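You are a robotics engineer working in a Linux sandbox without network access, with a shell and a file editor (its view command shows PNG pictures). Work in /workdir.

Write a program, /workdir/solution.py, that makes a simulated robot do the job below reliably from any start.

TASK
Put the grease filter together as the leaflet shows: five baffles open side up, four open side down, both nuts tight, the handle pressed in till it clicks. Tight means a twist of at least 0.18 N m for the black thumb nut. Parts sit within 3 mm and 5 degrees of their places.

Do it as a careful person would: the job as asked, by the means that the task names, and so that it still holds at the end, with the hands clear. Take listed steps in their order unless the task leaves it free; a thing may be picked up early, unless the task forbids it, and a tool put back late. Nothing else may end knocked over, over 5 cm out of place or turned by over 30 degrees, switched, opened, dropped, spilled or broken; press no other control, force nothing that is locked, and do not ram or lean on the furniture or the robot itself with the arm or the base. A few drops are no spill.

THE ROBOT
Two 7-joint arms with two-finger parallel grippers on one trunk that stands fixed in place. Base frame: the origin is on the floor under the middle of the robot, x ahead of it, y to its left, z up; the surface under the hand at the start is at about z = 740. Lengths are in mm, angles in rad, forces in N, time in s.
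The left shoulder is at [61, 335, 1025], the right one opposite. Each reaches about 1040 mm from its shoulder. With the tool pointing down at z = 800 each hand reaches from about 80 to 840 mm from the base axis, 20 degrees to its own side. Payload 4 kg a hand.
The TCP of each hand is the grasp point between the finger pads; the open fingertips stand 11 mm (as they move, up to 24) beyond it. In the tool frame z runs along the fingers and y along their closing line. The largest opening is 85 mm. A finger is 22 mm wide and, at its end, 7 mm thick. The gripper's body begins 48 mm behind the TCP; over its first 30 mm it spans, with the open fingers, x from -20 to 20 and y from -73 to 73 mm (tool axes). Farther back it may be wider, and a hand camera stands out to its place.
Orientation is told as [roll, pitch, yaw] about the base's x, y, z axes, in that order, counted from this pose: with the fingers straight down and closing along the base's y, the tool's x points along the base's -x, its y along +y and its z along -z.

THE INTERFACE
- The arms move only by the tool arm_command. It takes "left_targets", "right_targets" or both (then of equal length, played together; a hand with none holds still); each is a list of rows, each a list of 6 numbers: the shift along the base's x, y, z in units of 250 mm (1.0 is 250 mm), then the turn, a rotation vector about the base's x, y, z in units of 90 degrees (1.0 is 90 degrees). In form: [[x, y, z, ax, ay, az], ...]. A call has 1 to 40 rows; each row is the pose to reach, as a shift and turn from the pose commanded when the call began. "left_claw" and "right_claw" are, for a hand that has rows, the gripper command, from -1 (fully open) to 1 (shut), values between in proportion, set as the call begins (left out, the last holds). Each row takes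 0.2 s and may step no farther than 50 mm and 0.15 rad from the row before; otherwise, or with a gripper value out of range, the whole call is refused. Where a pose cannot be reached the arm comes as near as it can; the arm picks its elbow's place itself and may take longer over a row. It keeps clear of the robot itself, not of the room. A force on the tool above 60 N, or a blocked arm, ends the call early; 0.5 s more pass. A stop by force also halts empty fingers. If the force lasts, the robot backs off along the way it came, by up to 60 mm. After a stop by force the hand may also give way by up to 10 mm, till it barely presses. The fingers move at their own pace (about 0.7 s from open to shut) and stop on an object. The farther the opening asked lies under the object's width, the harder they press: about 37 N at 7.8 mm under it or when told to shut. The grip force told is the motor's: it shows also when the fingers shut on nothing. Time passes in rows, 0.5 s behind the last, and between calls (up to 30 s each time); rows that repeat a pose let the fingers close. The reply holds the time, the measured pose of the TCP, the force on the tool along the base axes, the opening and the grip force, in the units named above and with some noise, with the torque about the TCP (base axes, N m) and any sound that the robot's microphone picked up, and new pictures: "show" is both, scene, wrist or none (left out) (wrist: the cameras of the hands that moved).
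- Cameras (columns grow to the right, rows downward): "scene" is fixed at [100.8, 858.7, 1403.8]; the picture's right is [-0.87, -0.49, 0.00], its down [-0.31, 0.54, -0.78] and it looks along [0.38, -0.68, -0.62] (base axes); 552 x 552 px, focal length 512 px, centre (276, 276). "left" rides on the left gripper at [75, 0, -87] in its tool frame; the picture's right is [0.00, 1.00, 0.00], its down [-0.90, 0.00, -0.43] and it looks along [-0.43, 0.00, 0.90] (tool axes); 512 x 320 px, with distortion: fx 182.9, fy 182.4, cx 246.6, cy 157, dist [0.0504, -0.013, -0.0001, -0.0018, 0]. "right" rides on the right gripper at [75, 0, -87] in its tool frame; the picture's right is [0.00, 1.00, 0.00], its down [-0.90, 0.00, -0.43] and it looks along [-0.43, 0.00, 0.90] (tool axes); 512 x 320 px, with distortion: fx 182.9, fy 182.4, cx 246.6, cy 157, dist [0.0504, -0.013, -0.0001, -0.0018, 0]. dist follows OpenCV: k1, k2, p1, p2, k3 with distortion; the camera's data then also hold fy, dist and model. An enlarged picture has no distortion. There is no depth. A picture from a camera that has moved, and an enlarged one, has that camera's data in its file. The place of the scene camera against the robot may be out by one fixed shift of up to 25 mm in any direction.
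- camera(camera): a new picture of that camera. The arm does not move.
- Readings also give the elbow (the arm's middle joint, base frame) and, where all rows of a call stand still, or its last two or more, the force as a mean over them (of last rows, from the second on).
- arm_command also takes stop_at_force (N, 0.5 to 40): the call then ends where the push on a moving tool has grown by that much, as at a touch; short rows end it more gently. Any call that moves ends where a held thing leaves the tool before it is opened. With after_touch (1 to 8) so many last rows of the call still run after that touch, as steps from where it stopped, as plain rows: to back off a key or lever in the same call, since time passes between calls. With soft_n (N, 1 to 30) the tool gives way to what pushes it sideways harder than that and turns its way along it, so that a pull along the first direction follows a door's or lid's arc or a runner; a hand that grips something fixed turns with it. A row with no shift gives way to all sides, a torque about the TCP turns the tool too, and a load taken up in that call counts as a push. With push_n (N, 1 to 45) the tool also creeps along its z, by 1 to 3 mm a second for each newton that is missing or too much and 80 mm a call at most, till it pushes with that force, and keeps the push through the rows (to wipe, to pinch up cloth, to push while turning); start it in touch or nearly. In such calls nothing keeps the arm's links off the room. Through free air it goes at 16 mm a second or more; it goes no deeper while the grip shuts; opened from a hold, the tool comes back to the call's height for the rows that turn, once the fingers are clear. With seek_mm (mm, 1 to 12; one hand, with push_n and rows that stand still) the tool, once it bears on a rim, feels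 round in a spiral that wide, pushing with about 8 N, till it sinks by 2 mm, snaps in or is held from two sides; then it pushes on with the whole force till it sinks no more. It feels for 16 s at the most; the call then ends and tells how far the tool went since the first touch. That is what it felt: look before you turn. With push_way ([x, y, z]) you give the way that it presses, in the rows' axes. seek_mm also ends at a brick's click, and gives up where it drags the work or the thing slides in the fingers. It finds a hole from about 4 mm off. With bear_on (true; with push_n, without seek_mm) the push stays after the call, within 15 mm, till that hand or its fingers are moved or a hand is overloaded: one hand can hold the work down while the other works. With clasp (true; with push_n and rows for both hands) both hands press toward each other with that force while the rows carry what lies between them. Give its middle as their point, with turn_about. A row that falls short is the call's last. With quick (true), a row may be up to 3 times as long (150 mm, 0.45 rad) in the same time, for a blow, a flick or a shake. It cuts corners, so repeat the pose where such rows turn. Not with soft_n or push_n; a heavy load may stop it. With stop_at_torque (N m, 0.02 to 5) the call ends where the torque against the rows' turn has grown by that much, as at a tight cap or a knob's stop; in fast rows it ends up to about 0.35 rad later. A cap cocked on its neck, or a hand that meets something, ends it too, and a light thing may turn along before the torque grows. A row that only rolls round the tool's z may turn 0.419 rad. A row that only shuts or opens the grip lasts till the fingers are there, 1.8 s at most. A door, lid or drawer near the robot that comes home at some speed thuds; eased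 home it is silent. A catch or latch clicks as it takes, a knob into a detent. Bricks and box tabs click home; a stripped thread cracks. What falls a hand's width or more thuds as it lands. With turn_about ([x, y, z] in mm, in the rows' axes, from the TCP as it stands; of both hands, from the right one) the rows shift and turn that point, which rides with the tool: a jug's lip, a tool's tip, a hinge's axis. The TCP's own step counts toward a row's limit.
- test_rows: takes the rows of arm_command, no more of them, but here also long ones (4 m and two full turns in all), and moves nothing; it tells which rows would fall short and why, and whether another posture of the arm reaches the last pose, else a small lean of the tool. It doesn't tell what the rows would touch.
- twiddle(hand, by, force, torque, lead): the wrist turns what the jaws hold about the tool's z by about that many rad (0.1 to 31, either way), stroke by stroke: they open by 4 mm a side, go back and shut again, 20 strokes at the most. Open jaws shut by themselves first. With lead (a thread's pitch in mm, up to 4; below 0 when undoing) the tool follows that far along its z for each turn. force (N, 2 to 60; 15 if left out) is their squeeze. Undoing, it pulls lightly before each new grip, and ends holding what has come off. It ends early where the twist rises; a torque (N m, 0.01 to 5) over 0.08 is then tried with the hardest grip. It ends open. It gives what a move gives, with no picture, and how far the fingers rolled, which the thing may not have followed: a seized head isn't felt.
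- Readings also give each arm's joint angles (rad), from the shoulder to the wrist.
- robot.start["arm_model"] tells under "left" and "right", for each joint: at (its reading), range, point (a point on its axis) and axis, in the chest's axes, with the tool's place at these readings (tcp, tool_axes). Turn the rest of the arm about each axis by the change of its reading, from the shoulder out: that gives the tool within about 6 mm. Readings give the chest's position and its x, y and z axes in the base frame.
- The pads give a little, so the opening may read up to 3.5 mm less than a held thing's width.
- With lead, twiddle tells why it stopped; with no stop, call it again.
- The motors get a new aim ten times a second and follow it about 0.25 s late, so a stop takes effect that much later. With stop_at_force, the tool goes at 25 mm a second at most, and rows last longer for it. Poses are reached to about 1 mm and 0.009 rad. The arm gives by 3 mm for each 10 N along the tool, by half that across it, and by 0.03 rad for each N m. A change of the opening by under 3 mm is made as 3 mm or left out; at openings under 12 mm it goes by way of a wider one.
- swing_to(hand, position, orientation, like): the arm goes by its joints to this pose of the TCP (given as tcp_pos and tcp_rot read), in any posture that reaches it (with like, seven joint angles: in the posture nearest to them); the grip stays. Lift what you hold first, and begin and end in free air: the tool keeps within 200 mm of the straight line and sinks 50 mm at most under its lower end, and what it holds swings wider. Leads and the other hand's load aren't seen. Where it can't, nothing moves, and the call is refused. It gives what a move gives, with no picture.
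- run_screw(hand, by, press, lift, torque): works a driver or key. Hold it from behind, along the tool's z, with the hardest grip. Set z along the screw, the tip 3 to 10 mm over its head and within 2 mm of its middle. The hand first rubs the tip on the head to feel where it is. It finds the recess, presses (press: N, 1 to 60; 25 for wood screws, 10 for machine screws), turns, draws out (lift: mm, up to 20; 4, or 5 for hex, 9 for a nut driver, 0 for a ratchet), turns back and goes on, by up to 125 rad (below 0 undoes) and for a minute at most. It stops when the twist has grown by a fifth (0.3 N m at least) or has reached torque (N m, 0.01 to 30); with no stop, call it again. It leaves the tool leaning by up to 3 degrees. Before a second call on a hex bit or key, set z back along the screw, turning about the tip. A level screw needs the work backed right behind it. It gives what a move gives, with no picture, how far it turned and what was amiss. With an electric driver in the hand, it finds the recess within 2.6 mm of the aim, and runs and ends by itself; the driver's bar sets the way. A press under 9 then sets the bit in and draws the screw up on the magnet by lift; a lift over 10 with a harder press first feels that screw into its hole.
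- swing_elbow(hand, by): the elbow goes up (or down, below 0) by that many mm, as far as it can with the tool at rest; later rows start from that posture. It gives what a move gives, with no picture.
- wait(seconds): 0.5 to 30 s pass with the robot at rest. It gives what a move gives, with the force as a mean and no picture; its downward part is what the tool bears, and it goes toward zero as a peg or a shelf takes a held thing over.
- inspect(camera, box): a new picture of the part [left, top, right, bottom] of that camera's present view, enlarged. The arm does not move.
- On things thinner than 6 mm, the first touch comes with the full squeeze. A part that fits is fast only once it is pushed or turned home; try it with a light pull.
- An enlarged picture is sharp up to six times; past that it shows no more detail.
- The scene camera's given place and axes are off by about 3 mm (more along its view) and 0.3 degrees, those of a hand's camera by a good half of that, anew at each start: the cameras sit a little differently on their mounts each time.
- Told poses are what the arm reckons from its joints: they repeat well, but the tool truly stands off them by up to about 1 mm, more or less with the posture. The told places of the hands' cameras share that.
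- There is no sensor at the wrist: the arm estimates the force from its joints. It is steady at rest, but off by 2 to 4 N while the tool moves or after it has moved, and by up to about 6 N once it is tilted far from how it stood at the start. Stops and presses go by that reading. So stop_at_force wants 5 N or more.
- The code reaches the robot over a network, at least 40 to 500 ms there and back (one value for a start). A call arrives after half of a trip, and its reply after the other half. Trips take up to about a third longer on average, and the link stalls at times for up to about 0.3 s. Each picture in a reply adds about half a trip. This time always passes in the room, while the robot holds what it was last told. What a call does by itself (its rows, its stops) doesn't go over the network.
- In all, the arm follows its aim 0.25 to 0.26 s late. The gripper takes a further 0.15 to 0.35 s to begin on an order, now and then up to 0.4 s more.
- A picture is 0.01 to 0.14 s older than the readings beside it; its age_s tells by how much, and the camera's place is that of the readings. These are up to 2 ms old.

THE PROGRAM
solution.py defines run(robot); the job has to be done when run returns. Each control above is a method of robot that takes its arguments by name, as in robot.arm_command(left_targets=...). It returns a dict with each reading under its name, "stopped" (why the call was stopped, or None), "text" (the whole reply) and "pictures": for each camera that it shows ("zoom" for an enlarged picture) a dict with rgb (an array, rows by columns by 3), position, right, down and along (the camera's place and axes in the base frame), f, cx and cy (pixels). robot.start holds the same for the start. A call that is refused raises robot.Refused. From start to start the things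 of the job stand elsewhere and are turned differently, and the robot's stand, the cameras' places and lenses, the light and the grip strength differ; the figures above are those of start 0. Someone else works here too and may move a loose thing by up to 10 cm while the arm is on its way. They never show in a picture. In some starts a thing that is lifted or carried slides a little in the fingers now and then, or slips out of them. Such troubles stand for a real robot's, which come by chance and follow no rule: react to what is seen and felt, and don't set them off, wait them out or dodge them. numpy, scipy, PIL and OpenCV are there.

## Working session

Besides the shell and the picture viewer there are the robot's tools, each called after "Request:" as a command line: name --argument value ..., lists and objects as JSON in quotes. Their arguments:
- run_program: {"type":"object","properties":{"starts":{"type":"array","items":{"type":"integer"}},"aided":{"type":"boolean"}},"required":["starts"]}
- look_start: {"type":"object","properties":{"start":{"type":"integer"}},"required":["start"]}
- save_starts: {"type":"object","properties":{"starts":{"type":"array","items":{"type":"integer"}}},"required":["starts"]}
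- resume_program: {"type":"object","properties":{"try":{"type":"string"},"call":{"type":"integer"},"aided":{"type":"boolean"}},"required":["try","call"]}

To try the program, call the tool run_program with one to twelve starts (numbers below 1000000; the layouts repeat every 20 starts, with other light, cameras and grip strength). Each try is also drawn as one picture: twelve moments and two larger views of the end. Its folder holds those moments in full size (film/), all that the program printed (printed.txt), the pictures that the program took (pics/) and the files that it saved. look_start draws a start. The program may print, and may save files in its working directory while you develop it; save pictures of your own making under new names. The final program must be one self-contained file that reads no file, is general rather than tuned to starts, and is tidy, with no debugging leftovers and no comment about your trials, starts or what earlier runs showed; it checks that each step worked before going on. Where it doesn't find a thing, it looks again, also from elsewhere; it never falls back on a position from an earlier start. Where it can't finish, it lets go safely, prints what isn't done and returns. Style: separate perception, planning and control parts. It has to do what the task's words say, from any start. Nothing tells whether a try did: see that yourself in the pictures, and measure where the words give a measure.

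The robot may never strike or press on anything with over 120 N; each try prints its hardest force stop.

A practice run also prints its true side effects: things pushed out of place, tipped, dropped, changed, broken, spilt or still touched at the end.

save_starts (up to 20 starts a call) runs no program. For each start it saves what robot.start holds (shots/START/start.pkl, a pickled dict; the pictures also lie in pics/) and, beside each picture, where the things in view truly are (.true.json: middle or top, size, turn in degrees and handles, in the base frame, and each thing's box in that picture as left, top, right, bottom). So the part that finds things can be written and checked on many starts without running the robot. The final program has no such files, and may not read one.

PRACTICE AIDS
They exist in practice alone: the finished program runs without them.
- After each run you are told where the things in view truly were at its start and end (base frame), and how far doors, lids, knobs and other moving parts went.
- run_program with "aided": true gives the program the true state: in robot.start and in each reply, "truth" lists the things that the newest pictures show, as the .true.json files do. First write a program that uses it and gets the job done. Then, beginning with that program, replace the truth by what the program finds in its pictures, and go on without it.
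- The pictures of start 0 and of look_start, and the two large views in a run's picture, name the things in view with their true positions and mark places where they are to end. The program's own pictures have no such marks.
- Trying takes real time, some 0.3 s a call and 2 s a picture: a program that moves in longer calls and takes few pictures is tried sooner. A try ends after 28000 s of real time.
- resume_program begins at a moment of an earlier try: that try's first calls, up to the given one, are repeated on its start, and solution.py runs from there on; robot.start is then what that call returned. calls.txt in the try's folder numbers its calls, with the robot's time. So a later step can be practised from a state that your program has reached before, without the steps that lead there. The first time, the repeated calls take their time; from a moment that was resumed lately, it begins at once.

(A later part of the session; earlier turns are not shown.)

```bash
cd /workdir; ls; ls src dev; wc -l src/*.py dev/*.py; cat src/p0_head.py src/p1_models.py
```

```text
dev
pics
runs
shots
solution.py
src
start0
v
dev:
base.py
base2.py
g2.py
geofit.py
meas.py
mont.py
off.py
survey0.py
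t1.py
t2.py
t3.py

src:
p0_head.py
p1_models.py
p2_percep.py
   80 src/p0_head.py
  192 src/p1_models.py
  238 src/p2_percep.py
   33 dev/base.py
   23 dev/base2.py
    4 dev/g2.py
   81 dev/geofit.py
   16 dev/meas.py
   14 dev/mont.py
   32 dev/off.py
   22 dev/survey0.py
   11 dev/t1.py
    8 dev/t2.py
    7 dev/t3.py
  761 total
"""Assemble the grease filter: nine baffles, clamp bar, two thumb nuts and the handle.

The file has five parts: geometry and part models, perception, planning, control, and the job.
Lengths are in mm, angles in rad, forces in N. A pose is a 4 x 4 matrix in the base frame.
"""
from dataclasses import dataclass, field

import cv2
import numpy as np
from scipy.ndimage import gaussian_filter1d, maximum_filter
from scipy.optimize import least_squares
from scipy.spatial.transform import Rotation


class Trouble(Exception):
    """A step did not work out."""


# ======================================================================================
# Geometry
# ======================================================================================

TABLE_Z = 740.0
TOOL_DOWN = np.diag([-1.0, 1.0, -1.0, 1.0])


def shift(x=0.0, y=0.0, z=0.0):
    pose = np.eye(4)
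    pose[:3, 3] = x, y, z
    return pose


def turn(x=0.0, y=0.0, z=0.0):
    """The rotation by the rotation vector (x, y, z)."""
    pose = np.eye(4)
    pose[:3, :3] = Rotation.from_rotvec([x, y, z]).as_matrix()
    return pose


def twist(step):
    """The pose for three shifts and a rotation vector."""
    return shift(*step[:3]) @ turn(*step[3:])


def inverse(pose):
    return np.linalg.inv(pose)


def apply(pose, points):
    return np.asarray(points, float) @ pose[:3, :3].T + pose[:3, 3]


def rotvec(pose):
    return Rotation.from_matrix(pose[:3, :3]).as_rotvec()


def heading(pose):
    return np.arctan2(pose[1, 0], pose[0, 0])


def flat_pose(x, y, yaw, z=TABLE_Z):
    return shift(x, y, z) @ turn(z=yaw)


def tool_pose(x, y, z, yaw, tilt=0.0):
    """A pose of the tool pointing down; a positive tilt raises the camera's side."""
    return shift(x, y, z) @ turn(z=yaw) @ turn(y=tilt) @ TOOL_DOWN


def raised(pose, by):
    return shift(z=by) @ pose


def wrap(angle, period=2 * np.pi):
    return (angle + period / 2) % period - period / 2


def unit(vectors):
    return vectors / np.maximum(np.linalg.norm(vectors, axis=-1, keepdims=True), 1e-9)


# ======================================================================================
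# Part models: visible edges, and boxes that hide what lies behind them
# ======================================================================================

def box(x0, x1, y0, y1, z0, z1):
    return np.sort([[x0, y0, z0], [x1, y1, z1]], axis=0).astype(float)


def box_edges(corners):
    bits = [(i, j, k) for i in (0, 1) for j in (0, 1) for k in (0, 1)]
    at = {b: corners[list(b), [0, 1, 2]] for b in bits}
    return [(at[a], at[b]) for a in bits for b in bits
            if a < b and sum(p != q for p, q in zip(a, b)) == 1]


def chain(*points):
    return list(zip(points[:-1], points[1:]))


def ring(x, y, z, radius, sides=16):
    angles = np.linspace(0, 2 * np.pi, sides + 1)
    return chain(*[(x + radius * np.cos(a), y + radius * np.sin(a), z) for a in angles])


def disc_boxes(x, y, z0, z1, radius):
    """Boxes that fill most of an upright cylinder."""
    return [box(x - radius * np.cos(a), x + radius * np.cos(a),
                y - radius * np.sin(a), y + radius * np.sin(a), z0, z1)
            for a in np.linspace(0.15, np.pi / 2 - 0.15, 7)]


class Shape:
    """A part's model, with its origin under its middle and its length along x."""

    def __init__(self, name, lines, boxes, spacing=3.0, period=np.pi, tone=None):
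        self.name, self.spacing, self.period, self.tone = name, spacing, period, tone
        self.lines, self.boxes = np.array(lines, float), np.array(boxes, float)
        self.bounds = np.array([self.boxes[:, 0].min(0), self.boxes[:, 1].max(0)])
        points, tangents = [np.zeros((0, 3))], [np.zeros((0, 3))]
        for a, b in self.lines:
            count = max(1, round(np.linalg.norm(b - a) / spacing))
            points.append(a + np.outer((np.arange(count) + 0.5) / count, b - a))
            tangents.append(np.tile(unit(b - a), (count, 1)))
        self.points, self.tangents = np.vstack(points), np.vstack(tangents)

    def moved(self, name, pose, period=None):
        """The same part after a shift and quarter turns."""
        return Shape(name, apply(pose, self.lines), np.sort(apply(pose, self.boxes), axis=1),
                     self.spacing, period or self.period, self.tone)

    def hides(self, points, eye):
        """Which of the points it hides from the eye; all are given in its own axes."""
        way = eye - points
        way[np.abs(way) < 1e-9] = 1e-9
        near = (self.boxes[:, 0] + 0.25 - points[:, None]) / way[:, None]
        far = (self.boxes[:, 1] - 0.25 - points[:, None]) / way[:, None]
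        enter, leave = np.minimum(near, far).max(2), np.maximum(near, far).min(2)
        return ((enter < leave) & (leave > 0) & (enter < 1)).any(1)


RIB_PITCH, LEDGE_TOP, POST_TOP, SIDE_TOP, WALL_TOP = 25.0, 3.0, 28.6, 31.2, 38.2
STUD_X, STUD_TOP = 127.0, 56.0
PEG_X, PEG_LENGTH = 36.0, 9.0
BAR_HEIGHT, BLOCK_HEIGHT, NUT_HEIGHT = 12.0, 14.0, 15.0


def frame_shape():
    lines, boxes = [], []
    for s in (1, -1):
        walls = [box(-120.5, 120.5, s * 96.6, s * 107.8, 0, WALL_TOP),
                 box(s * 120.5, s * 133.8, -107.8, 107.8, 0, SIDE_TOP)]
        posts = [box(k * RIB_PITCH - 4.7, k * RIB_PITCH + 4.7, s * 76.4, s * 88.6,
                     LEDGE_TOP, POST_TOP) for k in (-3, -1, 1, 3)]
        for solid in walls + posts:
            lines += [(a, b) for a, b in box_edges(solid) if max(a[2], b[2]) > LEDGE_TOP]
        lines += [((-120.5, s * 76.5, LEDGE_TOP), (120.5, s * 76.5, LEDGE_TOP)),
                  ((-133.8, s * 107.8, 0), (133.8, s * 107.8, 0)),
                  ((s * 133.8, -107.8, 0), (s * 133.8, 107.8, 0)),
                  ((s * 120.5, -76.5, 0), (s * 120.5, 76.5, 0))]
        boxes += walls + posts + [box(s * STUD_X - 3, s * STUD_X + 3, -3, 3, SIDE_TOP, STUD_TOP)]
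        for x in np.arange(-4, 5) * RIB_PITCH:
            boxes.append(box(x - 2.3, x + 2.3, s * 89, s * 96.6, 0, 34))
            lines.append(((x, s * 89, WALL_TOP), (x, s * 96.6, WALL_TOP)))
    return Shape("frame", lines, boxes, spacing=4.0)


def baffle_shape():
    """A baffle with its open side up."""
    lines, boxes = [], [box(-87.5, 87.5, -18, 18, 0, 1.2)]
    for s in (1, -1):
        boxes += [box(-95, 95, s * 16.8, s * 18, 0, 18), box(-95, 95, s * 3.8, s * 18, 0, 1.2)]
        lines += [((-95, s * y, z), (95, s * y, z)) for y, z in ((17.7, 18), (17.8, 0), (16.8, 1.2))]
        for z in (0, 1.2):
            lines.append(((s * 87.5, -3.8, z), (s * 87.5, 3.8, z)))
            for t in (1, -1):
                lines += [((s * 95, t * 17, z), (s * 95, t * 5.2, z)),
                          ((s * 93.5, t * 3.8, z), (s * 87.5, t * 3.8, z))]
        lines += [((s * 95, t * 17.5, 1.2), (s * 95, t * 17.5, 18)) for t in (1, -1)]
    shape = Shape("baffle, open side up", lines, boxes, spacing=2.0)
    return thinned(shape)


def thinned(shape):
    """Keeps few points on the long edges, so that ends and holes carry their weight."""
    lengthwise = (np.abs(shape.tangents[:, 0]) > 0.999) & (np.abs(shape.points[:, 1]) > 10)
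    keep = ~lengthwise | (np.arange(len(lengthwise)) % 3 == 0)
    shape.points, shape.tangents = shape.points[keep], shape.tangents[keep]
    return shape


def slab_shape(name, length, width, height, holes, hole_radius, tone=None):
    x, y, r = length / 2 - 0.2, width / 2 - 0.2, 3.0
    lines = [line for hole in holes for line in ring(hole, 0, height, hole_radius, 12)]
    for z in (0, height):
        for s in (1, -1):
            lines += [((r - x, s * y, z), (x - r, s * y, z)), ((s * x, r - y, z), (s * x, y - r, z))]
    return Shape(name, lines, [box(-x, x, -y, y, 0, height)], spacing=2.0, tone=tone)


def nut_shape():
    lines = ring(0, 0, NUT_HEIGHT - 0.5, 13.8, 32) + ring(0, 0, 4.5, 13.8, 32) + ring(0, 0, NUT_HEIGHT, 3.3, 8)
    return Shape("nut", lines, disc_boxes(0, 0, 4.5, NUT_HEIGHT, 13.8), period=0, tone="black")


def handle_shape():
    """The upright handle; its origin lies between the soles of its legs."""
    boxes, lines = [box(-44, 44, -7, 7, 19, 31)], []
    outline = [(-43.6, 0.4), (-43.6, 30.6), (43.6, 30.6), (43.6, 0.4), (28.4, 0.4), (28.4, 19.4),
               (-28.4, 19.4), (-28.4, 0.4), (-43.6, 0.4)]
    for s in (1, -1):
        lines += chain(*[(x, s * 6.6, z) for x, z in outline])
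        boxes += [box(s * 28, s * 44, -7, 7, 0, 19),
                  box(s * PEG_X - 3, s * PEG_X + 3, -3, 3, -PEG_LENGTH, 0)]
    lines += [((x, -6.6, z), (x, 6.6, z)) for x, z in outline[:-1]]
    return Shape("handle, upright", lines, boxes, spacing=2.0, tone="black")


FRAME = frame_shape()
BAFFLE_UP = baffle_shape()
BAFFLE_DOWN = thinned(BAFFLE_UP.moved("baffle, open side down", shift(z=18) @ turn(x=np.pi)))
BAR = thinned(slab_shape("clamp bar", 272, 22, BAR_HEIGHT, (-STUD_X, -PEG_X, PEG_X, STUD_X), 3.7))
BLOCK = slab_shape("handle block", 104, 32, BLOCK_HEIGHT, (-PEG_X, PEG_X), 4.3, tone="tan")
NUT = nut_shape()
HANDLE = handle_shape()
HANDLE_LAID = shift(y=11, z=7) @ turn(x=np.pi / 2)
HANDLE_FLAT = HANDLE.moved("handle, lying", HANDLE_LAID, period=2 * np.pi)
HANDLE_IN_BLOCK = HANDLE.moved("handle, in its block", shift(z=BLOCK_HEIGHT))


def tip_reach(opening):
    """How far the fingertips stand beyond the TCP."""
    return np.interp(opening, [14, 28, 36, 46, 65, 85], [24.5, 24.0, 23.3, 21.9, 18.0, 11.0])


def gripper_shape(opening):
    """The gripper in the tool's axes, a little oversize."""
    tip, half = tip_reach(opening), opening / 2
    boxes = [box(-40, 40, -48, 48, -110, -52)]
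    for s in (1, -1):
        boxes += [box(-13, 13, s * (half - 1), s * (half + 14), tip - 45, tip + 1.5),
                  box(-15, 15, s * (half - 1), s * (half + 30), tip - 60, tip - 24),
                  box(-21, 21, s * min(half - 1, 14), s * (half + 42), -70, tip - 46),
                  box(-21, 21, s * 14, s * 85, -90, tip - 58)]
    return Shape("gripper", [], boxes)


@dataclass(eq=False)
class Thing:
    """A part at a pose, with how well the pictures bear that out (0 to 1)."""
    shape: Shape
    pose: np.ndarray
    support: float = 1.0

    @property
    def at(self):
        return self.pose[:3, 3]

    def hides(self, points, eye):
        local = inverse(self.pose)
        return self.shape.hides(apply(local, points), apply(local, eye))

    def outline(self, margin=0.0):
        """The corners of its footprint on the table."""
        corners = np.array([[x, y, z] for x in self.shape.bounds[:, 0] for y in self.shape.bounds[:, 1]
                            for z in self.shape.bounds[:, 2]])
        middle, size, angle = cv2.minAreaRect(apply(self.pose, corners)[:, :2].astype(np.float32))
        return cv2.boxPoints((middle, (size[0] + 2 * margin, size[1] + 2 * margin), angle))

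    def overlaps(self, other, margin=0.0):
        return cv2.intersectConvexConvex(self.outline(margin), other.outline())[0] > 0
```

```bash
cd /workdir; cat src/p2_percep.py; cat dev/off.py
```

```text
# ======================================================================================
# Perception
# ======================================================================================

PROFILE_STEP = 0.5                      # px between samples across an edge
SAMPLE_STEPS = np.vstack([np.zeros(6), np.random.default_rng(0).uniform(-1, 1, (1500, 6))])


def sample(image, pixels, outside=0.0):
    """The image's values at (..., 2) pixel places."""
    flat = (pixels.reshape(len(pixels), -1, 2) - 0.5).astype(np.float32)
    values = cv2.remap(image, flat[..., 0], flat[..., 1], cv2.INTER_LINEAR, borderValue=outside)
    return values.reshape(pixels.shape[:-1] + image.shape[2:])


def camera_pose(picture):
    pose = shift(*picture["position"])
    axes = np.column_stack([picture["right"], picture["down"], picture["along"]])
    pose[:3, :3] = Rotation.from_matrix(axes).as_matrix()
    return pose


class View:
    """An enlarged picture of a hand camera, with the tool's pose and the camera's mount."""

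    def __init__(self, picture, tool, mount, opening):
        self.rgb = np.asarray(picture["rgb"], np.float32)
        self.grey = self.rgb.mean(2)
        self.f, self.centre = picture["f"], np.array([picture["cx"], picture["cy"]])
        self.tool, self.mount = tool, mount
        self.gripper = Thing(gripper_shape(opening), tool)
        smooth = cv2.GaussianBlur(self.grey, (0, 0), 1.0)
        self.slope = np.dstack(np.gradient(smooth)[::-1])
        self.faint = max(0.9, 2.5 * np.percentile(np.linalg.norm(self.slope, axis=2), 35))

    @property
    def eye(self):
        return (self.tool @ self.mount)[:3, 3]

    def project(self, points):
        local = apply(inverse(self.tool @ self.mount), points)
        return self.f * local[..., :2] / np.maximum(local[..., 2:], 1.0) + self.centre

    def frames(self, pixels, margin=3):
        size = self.grey.shape[::-1]
        return ((pixels > margin) & (pixels < np.subtract(size, margin))).all(-1)


class Trace:
    """The edge strength (0 to 1) across each visible edge point of a thing, in one view."""

    def __init__(self, view, thing, blockers, slack):
        shape, pose = thing.shape, thing.pose
        points = apply(pose, shape.points)
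        seen = np.flatnonzero(view.frames(view.project(points)))
        for blocker in (view.gripper, thing, *blockers):
            seen = seen[~blocker.hides(points[seen], view.eye)]
        self.count = len(seen)
        if not self.count:
            return
        self.view, self.local = view, shape.points[seen]
        self.pixels = view.project(points[seen])
        along = unit(view.project(apply(pose, self.local + 0.1 * shape.tangents[seen])) - self.pixels)
        self.normals = along[:, ::-1] * [-1, 1]
        self.jacobian = np.column_stack([
            self.across(view.project(apply(pose @ twist(step), self.local))) / 1e-3
            for step in 1e-3 * np.eye(6)])
        self.span = float(np.percentile(np.abs(self.jacobian) @ slack, 90))
        half = int((min(self.span, 70) + 6) / PROFILE_STEP)
        self.offsets = np.arange(-half, half + 1) * PROFILE_STEP
        grid = (self.pixels[:, None, None] + self.normals[:, None, None] * self.offsets[:, None, None]
                + along[:, None, None] * np.linspace(-2, 2, 5)[:, None])
        grid = np.clip(grid, 0.5, np.subtract(view.grey.shape[::-1], 0.5))
        profile = sample(view.grey, grid).mean(2)
        sigma = 0.9 / PROFILE_STEP
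        step = gaussian_filter1d(profile, sigma, order=1)
        ridge = 0.8 * sigma * gaussian_filter1d(profile, sigma, order=2, truncate=6)
        self.energy = np.hypot(step, ridge) / PROFILE_STEP / view.faint
        self.strength = self.energy / (self.energy + 1.5)

    def across(self, pixels):
        return ((pixels - self.pixels) * self.normals).sum(1)

    def scores(self, steps):
        """The summed edge strength under the model after each of these small steps."""
        smooth = gaussian_filter1d(self.strength, max(0.3, 0.08 * self.span) / PROFILE_STEP)
        index = np.rint(steps @ self.jacobian.T / PROFILE_STEP).astype(int) + len(self.offsets) // 2
        return smooth[np.arange(self.count), np.clip(index, 0, len(self.offsets) - 1)].sum(1)

    def nearest_edges(self, within):
        """Each point's distance to the edge next to it (px), and that edge's strength."""
        energy, rows = self.energy, np.arange(self.count)
        peaks = np.zeros(energy.shape, bool)
        peaks[:, 1:-1] = (energy[:, 1:-1] >= energy[:, :-2]) & (energy[:, 1:-1] > energy[:, 2:])
        liking = peaks * self.strength * np.exp(-0.5 * (self.offsets / within) ** 2)
        best = np.clip(liking.argmax(1), 1, len(self.offsets) - 2)
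        before, at, after = (energy[rows, best + k] for k in (-1, 0, 1))
        fine = np.clip(0.5 * (after - before) / np.maximum(2 * at - before - after, 1e-6), -1, 1)
        return self.offsets[best] + fine * PROFILE_STEP, self.strength[rows, best] * peaks[rows, best]


def traces_of(thing, views, blockers, slack):
    traces = [Trace(view, thing, blockers, slack) for view in views]
    return [trace for trace in traces if trace.count >= 8]


def edge_support(thing, views, blockers=()):
    """How well a thing's edges lie on edges of the pictures."""
    hits = []
    for trace in traces_of(thing, views, blockers, np.zeros(6)):
        distance, strength = trace.nearest_edges(1.0)
        hits.append(np.clip(2 * strength, 0, 1) ** 2 * np.exp(-0.5 * (distance / 0.9) ** 2))
    return float(np.concatenate(hits).mean()) if sum(map(len, hits)) >= 20 else 0.0


def fit(thing, views, slack, blockers=()):
    """The thing at the pose, within its slack (in its own axes), that suits the views best."""
    slack = np.asarray(slack, float)
    thing = Thing(thing.shape, thing.pose.copy(), 0.0)
    for spread in (1.0, 0.4, 0.15):
        traces = traces_of(thing, views, blockers, slack * spread)
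        if not traces:
            return thing
        steps = SAMPLE_STEPS * slack * spread
        thing.pose = thing.pose @ twist(steps[np.argmax(sum(t.scores(steps) for t in traces))])
    for within in (1.5, 1.2, 1.0, 1.0):
        normal, right = 4 * np.eye(6), np.zeros(6)
        for trace in traces_of(thing, views, blockers, np.zeros(6)):
            distance, strength = trace.nearest_edges(within)
            weight = strength ** 2 / (1 + (distance / (0.6 * within)) ** 2) ** 2
            jacobian = trace.jacobian * slack
            normal += jacobian.T @ (jacobian * weight[:, None])
            right += jacobian.T @ (distance * weight)
        thing.pose = thing.pose @ twist(slack * np.linalg.solve(normal, right))
    thing.support = edge_support(thing, views, blockers)
    return thing


def on_table(reach, angle):
    """The slack of a thing that lies flat."""
    return np.array([reach, reach, 0, 0, 0, angle])


class TableMap:
    """The views laid flat on level planes over a stretch of the table."""

    CELL = 2.0

    def __init__(self, views, low, high):
        self.views, self.low = views, np.asarray(low, float)
        axes = [np.arange(a, b, self.CELL) for a, b in zip(low, high)]
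        self.grid = np.dstack(np.meshgrid(*axes))
        self.layers = {}

    def laid_flat(self, height):
        """For each view: the pixel over each cell at that height, and its weight."""
        points = np.dstack([self.grid, np.full(self.grid.shape[:2], TABLE_Z + height)])
        for view in self.views:
            pixels = view.project(points)
            steepness = -unit(points - view.eye)[..., 2]
            yield view, pixels, (view.frames(pixels) * steepness ** 4).astype(np.float32)

    def edge_layers(self, height):
        """Edge strength at that height, as cosine and sine of twice the edge's normal angle."""
        if height not in self.layers:
            total, weights = 0, 0.05
            for view, pixels, weight in self.laid_flat(height):
                slope = sample(view.slope, pixels) / view.faint
                gx, gy = ((slope * np.gradient(pixels, axis=axis)).sum(2) for axis in (1, 0))
                size = np.linalg.norm(slope, axis=2)
                double = (gx + 1j * gy) ** 2 / (gx ** 2 + gy ** 2 + 1e-9)
                total, weights = total + weight * double * size / (size + 2), weights + weight
            self.layers[height] = [(part / weights).astype(np.float32) for part in (total.real, total.imag)]
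        return self.layers[height]

    def tone_layer(self, tone, height):
        """How black or how tan each cell looks at that height."""
        if (tone, height) not in self.layers:
            total, weights = 0, 0.02
            for view, pixels, weight in self.laid_flat(height):
                total, weights = total + weight * sample(toned(view, tone), pixels), weights + weight
            self.layers[tone, height] = (total / weights).astype(np.float32)
        return self.layers[tone, height]

    def scores(self, shape, yaw):
        """How well the shape, seen from above and turned by yaw, matches at each cell."""
        half = int((np.abs(shape.bounds[:, :2]).max() * 1.35 + 10) / self.CELL)
        size = (2 * half + 1,) * 2
        if shape.tone:
            cells = np.dstack(np.meshgrid(*[np.arange(-half, half + 1) * self.CELL] * 2))
            points = apply(turn(z=-yaw), np.dstack([cells, np.zeros(size)]))[..., None, :2]
            inside = ((points > shape.boxes[:, 0, :2]) & (points < shape.boxes[:, 1, :2])).all(3).any(2)
            near, wide = (cv2.dilate(inside.astype(np.uint8), np.ones((k, k))) > 0 for k in (3, 9))
            rim = wide & ~near
            kernel = (inside / inside.sum() - rim / rim.sum()).astype(np.float32)
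            layer = self.tone_layer(shape.tone, round(shape.bounds[1, 2] - 3))
            return cv2.filter2D(layer, -1, kernel, borderType=cv2.BORDER_CONSTANT)
        level = np.abs(shape.tangents[:, 2]) < 0.1
        shown = level & ~shape.hides(shape.points, np.array([0, 0, 1e5])) & (shape.points[:, 2] > 0.5)
        points, tangents = (apply(turn(z=yaw), p[shown]) for p in (shape.points, shape.tangents))
        double = -(tangents[:, 0] + 1j * tangents[:, 1]) ** 2
        heights, total = np.rint(points[:, 2] / 3).astype(int) * 3, 0
        cells = np.rint(points[:, :2] / self.CELL).astype(int) + half
        for height in np.unique(heights):
            here = heights == height
            for layer, part in zip(self.edge_layers(height), (double.real, double.imag)):
                kernel = np.zeros(size, np.float32)
                np.add.at(kernel, (cells[here, 1], cells[here, 0]), part[here] / len(points))
                total = total + cv2.filter2D(layer, -1, kernel, borderType=cv2.BORDER_CONSTANT)
        return total

    def candidates(self, shape, count):
        """The places where the shape matches best, as things that are still to be fitted."""
        stride = 3.0 / np.abs(shape.bounds[:, :2]).max()
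        yaws = np.arange(0, max(shape.period, stride / 2), stride)
        best = np.full(self.grid.shape[:2], -np.inf, np.float32)
        best_yaw = np.zeros(best.shape)
        for yaw in yaws:
            scores = self.scores(shape, yaw)
            best_yaw[scores > best] = yaw
            best = np.maximum(best, scores)
        rows, columns = np.nonzero((best == maximum_filter(best, 9)) & (best > 0.05))
        order = np.argsort(-best[rows, columns])[:count]
        return [Thing(shape, flat_pose(*self.grid[r, c], best_yaw[r, c]), float(best[r, c]))
                for r, c in zip(rows[order], columns[order])]


def toned(view, tone):
    """How black or how tan (0 to 1) each pixel is, against the colour of the table."""
    bright = view.grey > np.percentile(view.grey, 55)
    relative = view.rgb / np.median(view.rgb[bright], axis=0)
    if tone == "black":
        return np.clip((0.46 - relative.max(2)) / 0.12, 0, 1).astype(np.float32)
    red, green, blue = np.moveaxis(relative, 2, 0)
    yellow = (np.minimum(red, 1.1 * green) - blue) / (red + 0.1)
    return (np.clip((yellow - 0.1) / 0.1, 0, 1) * (red > 0.5)).astype(np.float32)

import sys,pickle,glob,json,time,numpy as np
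np.set_printoptions(precision=2,suppress=True,linewidth=160)
for f in sorted(glob.glob('/workdir/src/p*.py')): exec(compile(open(f).read(),f,'exec'))
from PIL import Image, ImageDraw
MOUNT=shift(75,0,-87); _a=np.radians(25.5)
MOUNT[:3,:3]=np.column_stack([[0,1,0],[-np.cos(_a),0,-np.sin(_a)],[-np.sin(_a),0,np.cos(_a)]])
def mkview(p,opening=85,mount=None): return View(p,camera_pose(p)@inverse(MOUNT),MOUNT if mount is None else mount,opening)
def survey_views(s):
    f=glob.glob(f'/workdir/runs/00[89]_start{s}/survey.pkl')[0]
    return [mkview(p) for h,r,p in pickle.load(open(f,'rb'))]
def truth(s):
    seen={}
    for f in glob.glob(f'/workdir/shots/{s}/pics/*.true.json'):
        for t in json.load(open(f))['things']: seen[(t['name'],tuple(t['centre']))]=t
    return list(seen.values())
def draw(view,things,blockers=(),k=1,gain=1.0):
    im=cv2.resize(np.clip(view.rgb*gain,0,255).astype(np.uint8),None,fx=k,fy=k,interpolation=cv2.INTER_CUBIC)
    for j,t in enumerate(things):
        tr=Trace(view,t,[b for b in blockers if b is not t],np.zeros(6))
        if tr.count:
            for u in tr.pixels*k: im[int(u[1]),int(u[0])]=[(255,0,0),(0,255,0),(0,128,255)][j%3]
    return Image.fromarray(im)
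def mont(ims,cols,out='/workdir/v/a.png'):
    w=max(i.size[0] for i in ims); h=max(i.size[1] for i in ims)
    M=Image.new('RGB',(w*cols,h*((len(ims)+cols-1)//cols)))
    for i,im in enumerate(ims): M.paste(im,((i%cols)*w,(i//cols)*h))
    M.save(out)
def mosaic(m,h=14):
    tot=0;W=1e-6
    for v,px,w in m.laid_flat(h): tot=tot+sample(v.rgb,px)*w[...,None]**3; W=W+w**3
    return (tot/W[...,None]).astype(np.uint8)
def desc(t): return '%s (%.1f %.1f %.1f) %.1f s=%.2f'%(t.shape.name,*t.at,np.degrees(heading(t.pose)),t.support)
```

```bash
cd /workdir; cat dev/base.py dev/base2.py dev/survey0.py dev/mont.py dev/t1.py dev/t2.py; cat solution.py | tail -40; ls runs; cat runs/006_start8/calls.txt | head -60
```

```text
import numpy as np, cv2, pickle, json
from scipy.spatial.transform import Rotation as Rot
R0=np.diag([-1.,1.,-1.])
def rpy2R(r): return Rot.from_euler('xyz',r).as_matrix()@R0
class Bot:
    def __init__(s,robot):
        s.r=robot; s.last=robot.start; s.n=0
    def pose(s,h): return np.array(s.last[h+'_tcp_pos'],float), rpy2R(s.last[h+'_tcp_rot'])
    def move(s,h,pos=None,rpy=None,R=None,claw=None,step=45,hold=1,**kw):
        p,Rc=s.pose(h)
        pos=p if pos is None else np.array(pos,float)
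        if rpy is not None: R=rpy2R(rpy)
        if R is None: R=Rc
        d=pos-p; rv=Rot.from_matrix(R@Rc.T).as_rotvec()
        n=int(max(1,np.ceil(np.linalg.norm(d)/step),np.ceil(np.linalg.norm(rv)/0.14)))
        rows=[list(d*k/n/250)+list(rv*k/n/(np.pi/2)) for k in range(1,n+1)]
        rows+= [rows[-1]]*hold
        a={h+'_targets':[[float(x) for x in r] for r in rows]}
        if claw is not None: a[h+'_claw']=claw
        s.last=s.r.arm_command(**a,**kw)
        return s.last
    def save(s,name,rep):
        pickle.dump(rep,open(name+'.pkl','wb'))
    def cam(s,h,name):
        r=s.r.camera(camera=h); s.save(name,r); return r
    def zoom(s,h,box,name):
        r=s.r.inspect(camera=h,box=[int(b) for b in box]); s.save(name,r); return r
def proj(c,P):
    P=np.atleast_2d(P)-c['position']; z=P@c['along']; x=P@c['right']/z; y=P@c['down']/z
    if 'dist' in c:
        k1,k2,p1,p2,k3=c['dist']; r2=x*x+y*y; g=1+k1*r2+k2*r2*r2
        x,y=x*g+2*p1*x*y+p2*(r2+2*x*x), y*g+p1*(r2+2*y*y)+2*p2*x*y
    return np.c_[c['f']*x+c['cx'],c.get('fy',c['f'])*y+c['cy']]
class Bot2(Bot):
    """tracks commanded pose"""
    def __init__(s,robot):
        super().__init__(robot); s.cmd={h:s.pose(h) for h in ('left','right')}
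    def go(s,h,pos=None,rpy=None,R=None,w=None,step=45,hold=0,**kw):
        p,Rc=s.cmd[h]
        pos=p if pos is None else np.array(pos,float)
        if rpy is not None: R=rpy2R(rpy)
        if R is None: R=Rc
        d=pos-p; rv=Rot.from_matrix(R@Rc.T).as_rotvec()
        n=int(max(1,np.ceil(np.linalg.norm(d)/step),np.ceil(np.linalg.norm(rv)/0.14)))
        rows=[list(d*k/n/250)+list(rv*k/n/(np.pi/2)) for k in range(1,n+1)]
        rows+= [rows[-1]]*hold
        a={h+'_targets':[[float(x) for x in r] for r in rows]}
        if w is not None: a[h+'_claw']=1-2*w/85
        s.last=s.r.arm_command(**a,**kw)
        s.cmd[h]=(pos,R) if not s.last['stopped'] and 'push_n' not in kw else s.pose(h)
        return s.last
    def st(s,h,n):
        r=s.last; print(n,r[h+'_tcp_pos'],r[h+'_tcp_rot'],'F',r[h+'_wrist_force'],'w',r[h+'_grip_width'],r[h+'_grasp_force'],(r['stopped'] or '')[:90])
    def extra(s):
        print('   >>',[l for l in s.last['text'].split('\n') if not l.startswith(('left_','right_','clock','chest'))])
F=np.array([545.9,77.6,740.]); A=np.radians(6.1); N=np.array([-np.sin(A),np.cos(A),0]); Z=np.array([0,0,1.])
import pickle
SH={'left':np.array([61,335,1025.]),'right':np.array([61,-335,1025.])}
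def run(robot):
    last=robot.start; log=[]
    def pose(h):
        return shift(*last[h+'_tcp_pos'])@np.block([[Rotation.from_euler('xyz',last[h+'_tcp_rot']).as_matrix(),np.zeros((3,1))],[np.zeros((1,3)),1]])@TOOL_DOWN
    def go(h,T):
        nonlocal last
        A=pose(h); d=T[:3,3]-A[:3,3]; rv=rotvec(T@inverse(A))
        n=int(max(1,np.ceil(np.linalg.norm(d)/48),np.ceil(np.linalg.norm(rv)/0.145)))
        rows=[[float(v) for v in list(d*k/n/250)+list(rv*k/n/(np.pi/2))] for k in range(1,n+1)]
        last=robot.arm_command(**{h+'_targets':rows+rows[-1:]})
        e=np.linalg.norm(pose(h)[:3,3]-T[:3,3])
        if e>3: print('SHORT',h,T[:3,3],e,[k for k in last if 'reach' in k])
    for h,s in (('right',-1),('left',1)):
        go(h,tool_pose(400,s*540,1060,s*np.pi/2))
    for h,s in (('right',-1),('left',1)):
        for x,y in ((400,540),(400,300),(400,60),(600,60),(600,300),(600,540)):
            go(h,tool_pose(x,s*y,1060,s*np.pi/2))
            r=robot.inspect(camera=h,box=[108,0,404,185]); log.append((h,{k:v for k,v in last.items() if k!='truth'},r['pictures']['zoom']))
        go(h,tool_pose(400,s*540,1060,s*np.pi/2))
    pickle.dump(log,open('survey.pkl','wb'))
import sys,pickle,numpy as np
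from PIL import Image
def load(p):
    if p.endswith('.png'): return Image.open(p).convert('RGB')
    r=pickle.load(open(p,'rb')); pics=r['pictures']
    return Image.fromarray(list(pics.values())[-1]['rgb'])
def mont(ims,cols,out,rot=False):
    w=max(i.size[0] for i in ims); h=max(i.size[1] for i in ims)
    M=Image.new('RGB',(w*cols,h*((len(ims)+cols-1)//cols)))
    for i,im in enumerate(ims): M.paste(im,((i%cols)*w,(i//cols)*h))
    if rot: M=M.rotate(180)
    M.save(out)
if __name__=='__main__':
    mont([load(p) for p in sys.argv[3:]],int(sys.argv[1]),sys.argv[2])
exec(open('/workdir/dev/off.py').read())
for s in map(int,sys.argv[1:]):
    V=survey_views(s); t0=time.time(); m=TableMap(V,(120,-620),(940,760)); T=truth(s)
    print('start',s,[round(v.faint,1) for v in V])
    for sh,n in ((FRAME,2),(BAFFLE_UP,10),(BAFFLE_DOWN,8),(BAR,3),(NUT,4),(HANDLE_FLAT,2),(HANDLE_IN_BLOCK,2),(BLOCK,2)):
        C=m.candidates(sh,n); t1=time.time(); out=[]
        for c in C:
            f=fit(c,V,on_table(5,5/np.abs(sh.bounds[:,:2]).max()*(sh.period>0)))
            d=min(T,key=lambda t:np.hypot(*(f.at[:2]-t['centre'][:2]))); e=np.hypot(*(f.at[:2]-d['centre'][:2]))
            out.append('%.2f/%.2f%s'%(c.support,f.support,'[%s%d %.0f]'%(d['name'].split()[-1][:3],d['tilt'],e) if e<8 else ''))
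        print(' ',sh.name,'%.1fs %.1fs'%(t1-t0,time.time()-t1),*out); t0=time.time()
exec(open('/workdir/dev/off.py').read())
ims=[]
for s in map(int,sys.argv[1:]):
    V=survey_views(s); m=TableMap(V,(120,-620),(940,760))
    a=mosaic(m); ims.append(Image.fromarray(a))
    b=np.dstack([m.tone_layer('black',12),m.tone_layer('tan',11),np.hypot(*m.edge_layers(18))])
    ims.append(Image.fromarray((np.clip(b,0,1)*255).astype(np.uint8)))
mont(ims,4)


def tool_pose(x, y, z, yaw, tilt=0.0):
    """A pose of the tool pointing down; a positive tilt raises the camera's side."""
    return shift(x, y, z) @ turn(z=yaw) @ turn(y=tilt) @ TOOL_DOWN


def raised(pose, by):
    return shift(z=by) @ pose


def wrap(angle, period=2 * np.pi):
    return (angle + period / 2) % period - period / 2


def unit(vectors):
    return vectors / np.maximum(np.linalg.norm(vectors, axis=-1, keepdims=True), 1e-9)

import pickle
SH={'left':np.array([61,335,1025.]),'right':np.array([61,-335,1025.])}
def run(robot):
    last=robot.start; log=[]
    def pose(h):
        return shift(*last[h+'_tcp_pos'])@np.block([[Rotation.from_euler('xyz',last[h+'_tcp_rot']).as_matrix(),np.zeros((3,1))],[np.zeros((1,3)),1]])@TOOL_DOWN
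    def go(h,T):
        nonlocal last
        A=pose(h); d=T[:3,3]-A[:3,3]; rv=rotvec(T@inverse(A))
        n=int(max(1,np.ceil(np.linalg.norm(d)/48),np.ceil(np.linalg.norm(rv)/0.145)))
        rows=[[float(v) for v in list(d*k/n/250)+list(rv*k/n/(np.pi/2))] for k in range(1,n+1)]
        last=robot.arm_command(**{h+'_targets':rows+rows[-1:]})
        e=np.linalg.norm(pose(h)[:3,3]-T[:3,3])
        if e>3: print('SHORT',h,T[:3,3],e,[k for k in last if 'reach' in k])
    for h,s in (('right',-1),('left',1)):
        go(h,tool_pose(400,s*540,1060,s*np.pi/2))
    for h,s in (('right',-1),('left',1)):
        for x,y in ((400,540),(400,300),(400,60),(600,60),(600,300),(600,540)):
            go(h,tool_pose(x,s*y,1060,s*np.pi/2))
            r=robot.inspect(camera=h,box=[108,0,404,185]); log.append((h,{k:v for k,v in last.items() if k!='truth'},r['pictures']['zoom']))
        go(h,tool_pose(400,s*540,1060,s*np.pi/2))
    pickle.dump(log,open('survey.pkl','wb'))
001_start0
003_start8
004_start8
005_start8
006_start8
007_start8
008_start0
008_start1
008_start11
008_start13
008_start14
008_start16
008_start17
008_start18
008_start2
008_start5
008_start6
008_start7
009_start10
009_start12
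009_start15
009_start19
009_start3
009_start4
009_start8
009_start9
1 1.5 s arm_command
2 3.4 s arm_command
3 4.4 s arm_command
4 5.9 s arm_command
5 7.5 s arm_command
6 8.5 s arm_command
7 11.3 s arm_command
8 12.1 s arm_command
9 15.3 s arm_command
10 16.7 s arm_command
11 18.1 s arm_command
12 20.3 s arm_command
13 21.4 s arm_command
14 22.9 s arm_command
15 24.5 s arm_command
16 25.5 s arm_command
17 26.9 s arm_command
18 27.7 s arm_command
19 30.0 s arm_command
20 31.7 s arm_command
21 32.9 s arm_command
22 34.7 s arm_command
23 35.7 s arm_command
24 37.3 s arm_command
25 38.9 s arm_command
26 39.9 s arm_command
27 42.5 s arm_command
28 43.4 s arm_command
29 45.8 s arm_command
30 48.2 s arm_command
31 49.4 s arm_command
32 52.1 s arm_command
33 53.1 s arm_command
34 54.6 s arm_command
35 56.2 s arm_command
36 57.3 s arm_command
37 59.6 s arm_command
38 60.5 s arm_command
39 62.8 s arm_command
40 64.4 s arm_command
41 65.8 s arm_command
42 69.4 s arm_command
43 70.5 s arm_command
44 72.2 s arm_command
45 74.0 s arm_command
46 74.8 s arm_command
47 77.8 s arm_command
48 78.9 s arm_command
49 80.2 s arm_command
50 82.0 s arm_command
51 83.0 s arm_command
52 85.5 s arm_command
53 88.2 s arm_command
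54 89.2 s arm_command
55 91.5 s arm_command
56 93.6 s arm_command
57 94.6 s arm_command
58 96.6 s arm_command
59 97.4 s arm_command
60 99.4 s arm_command
```

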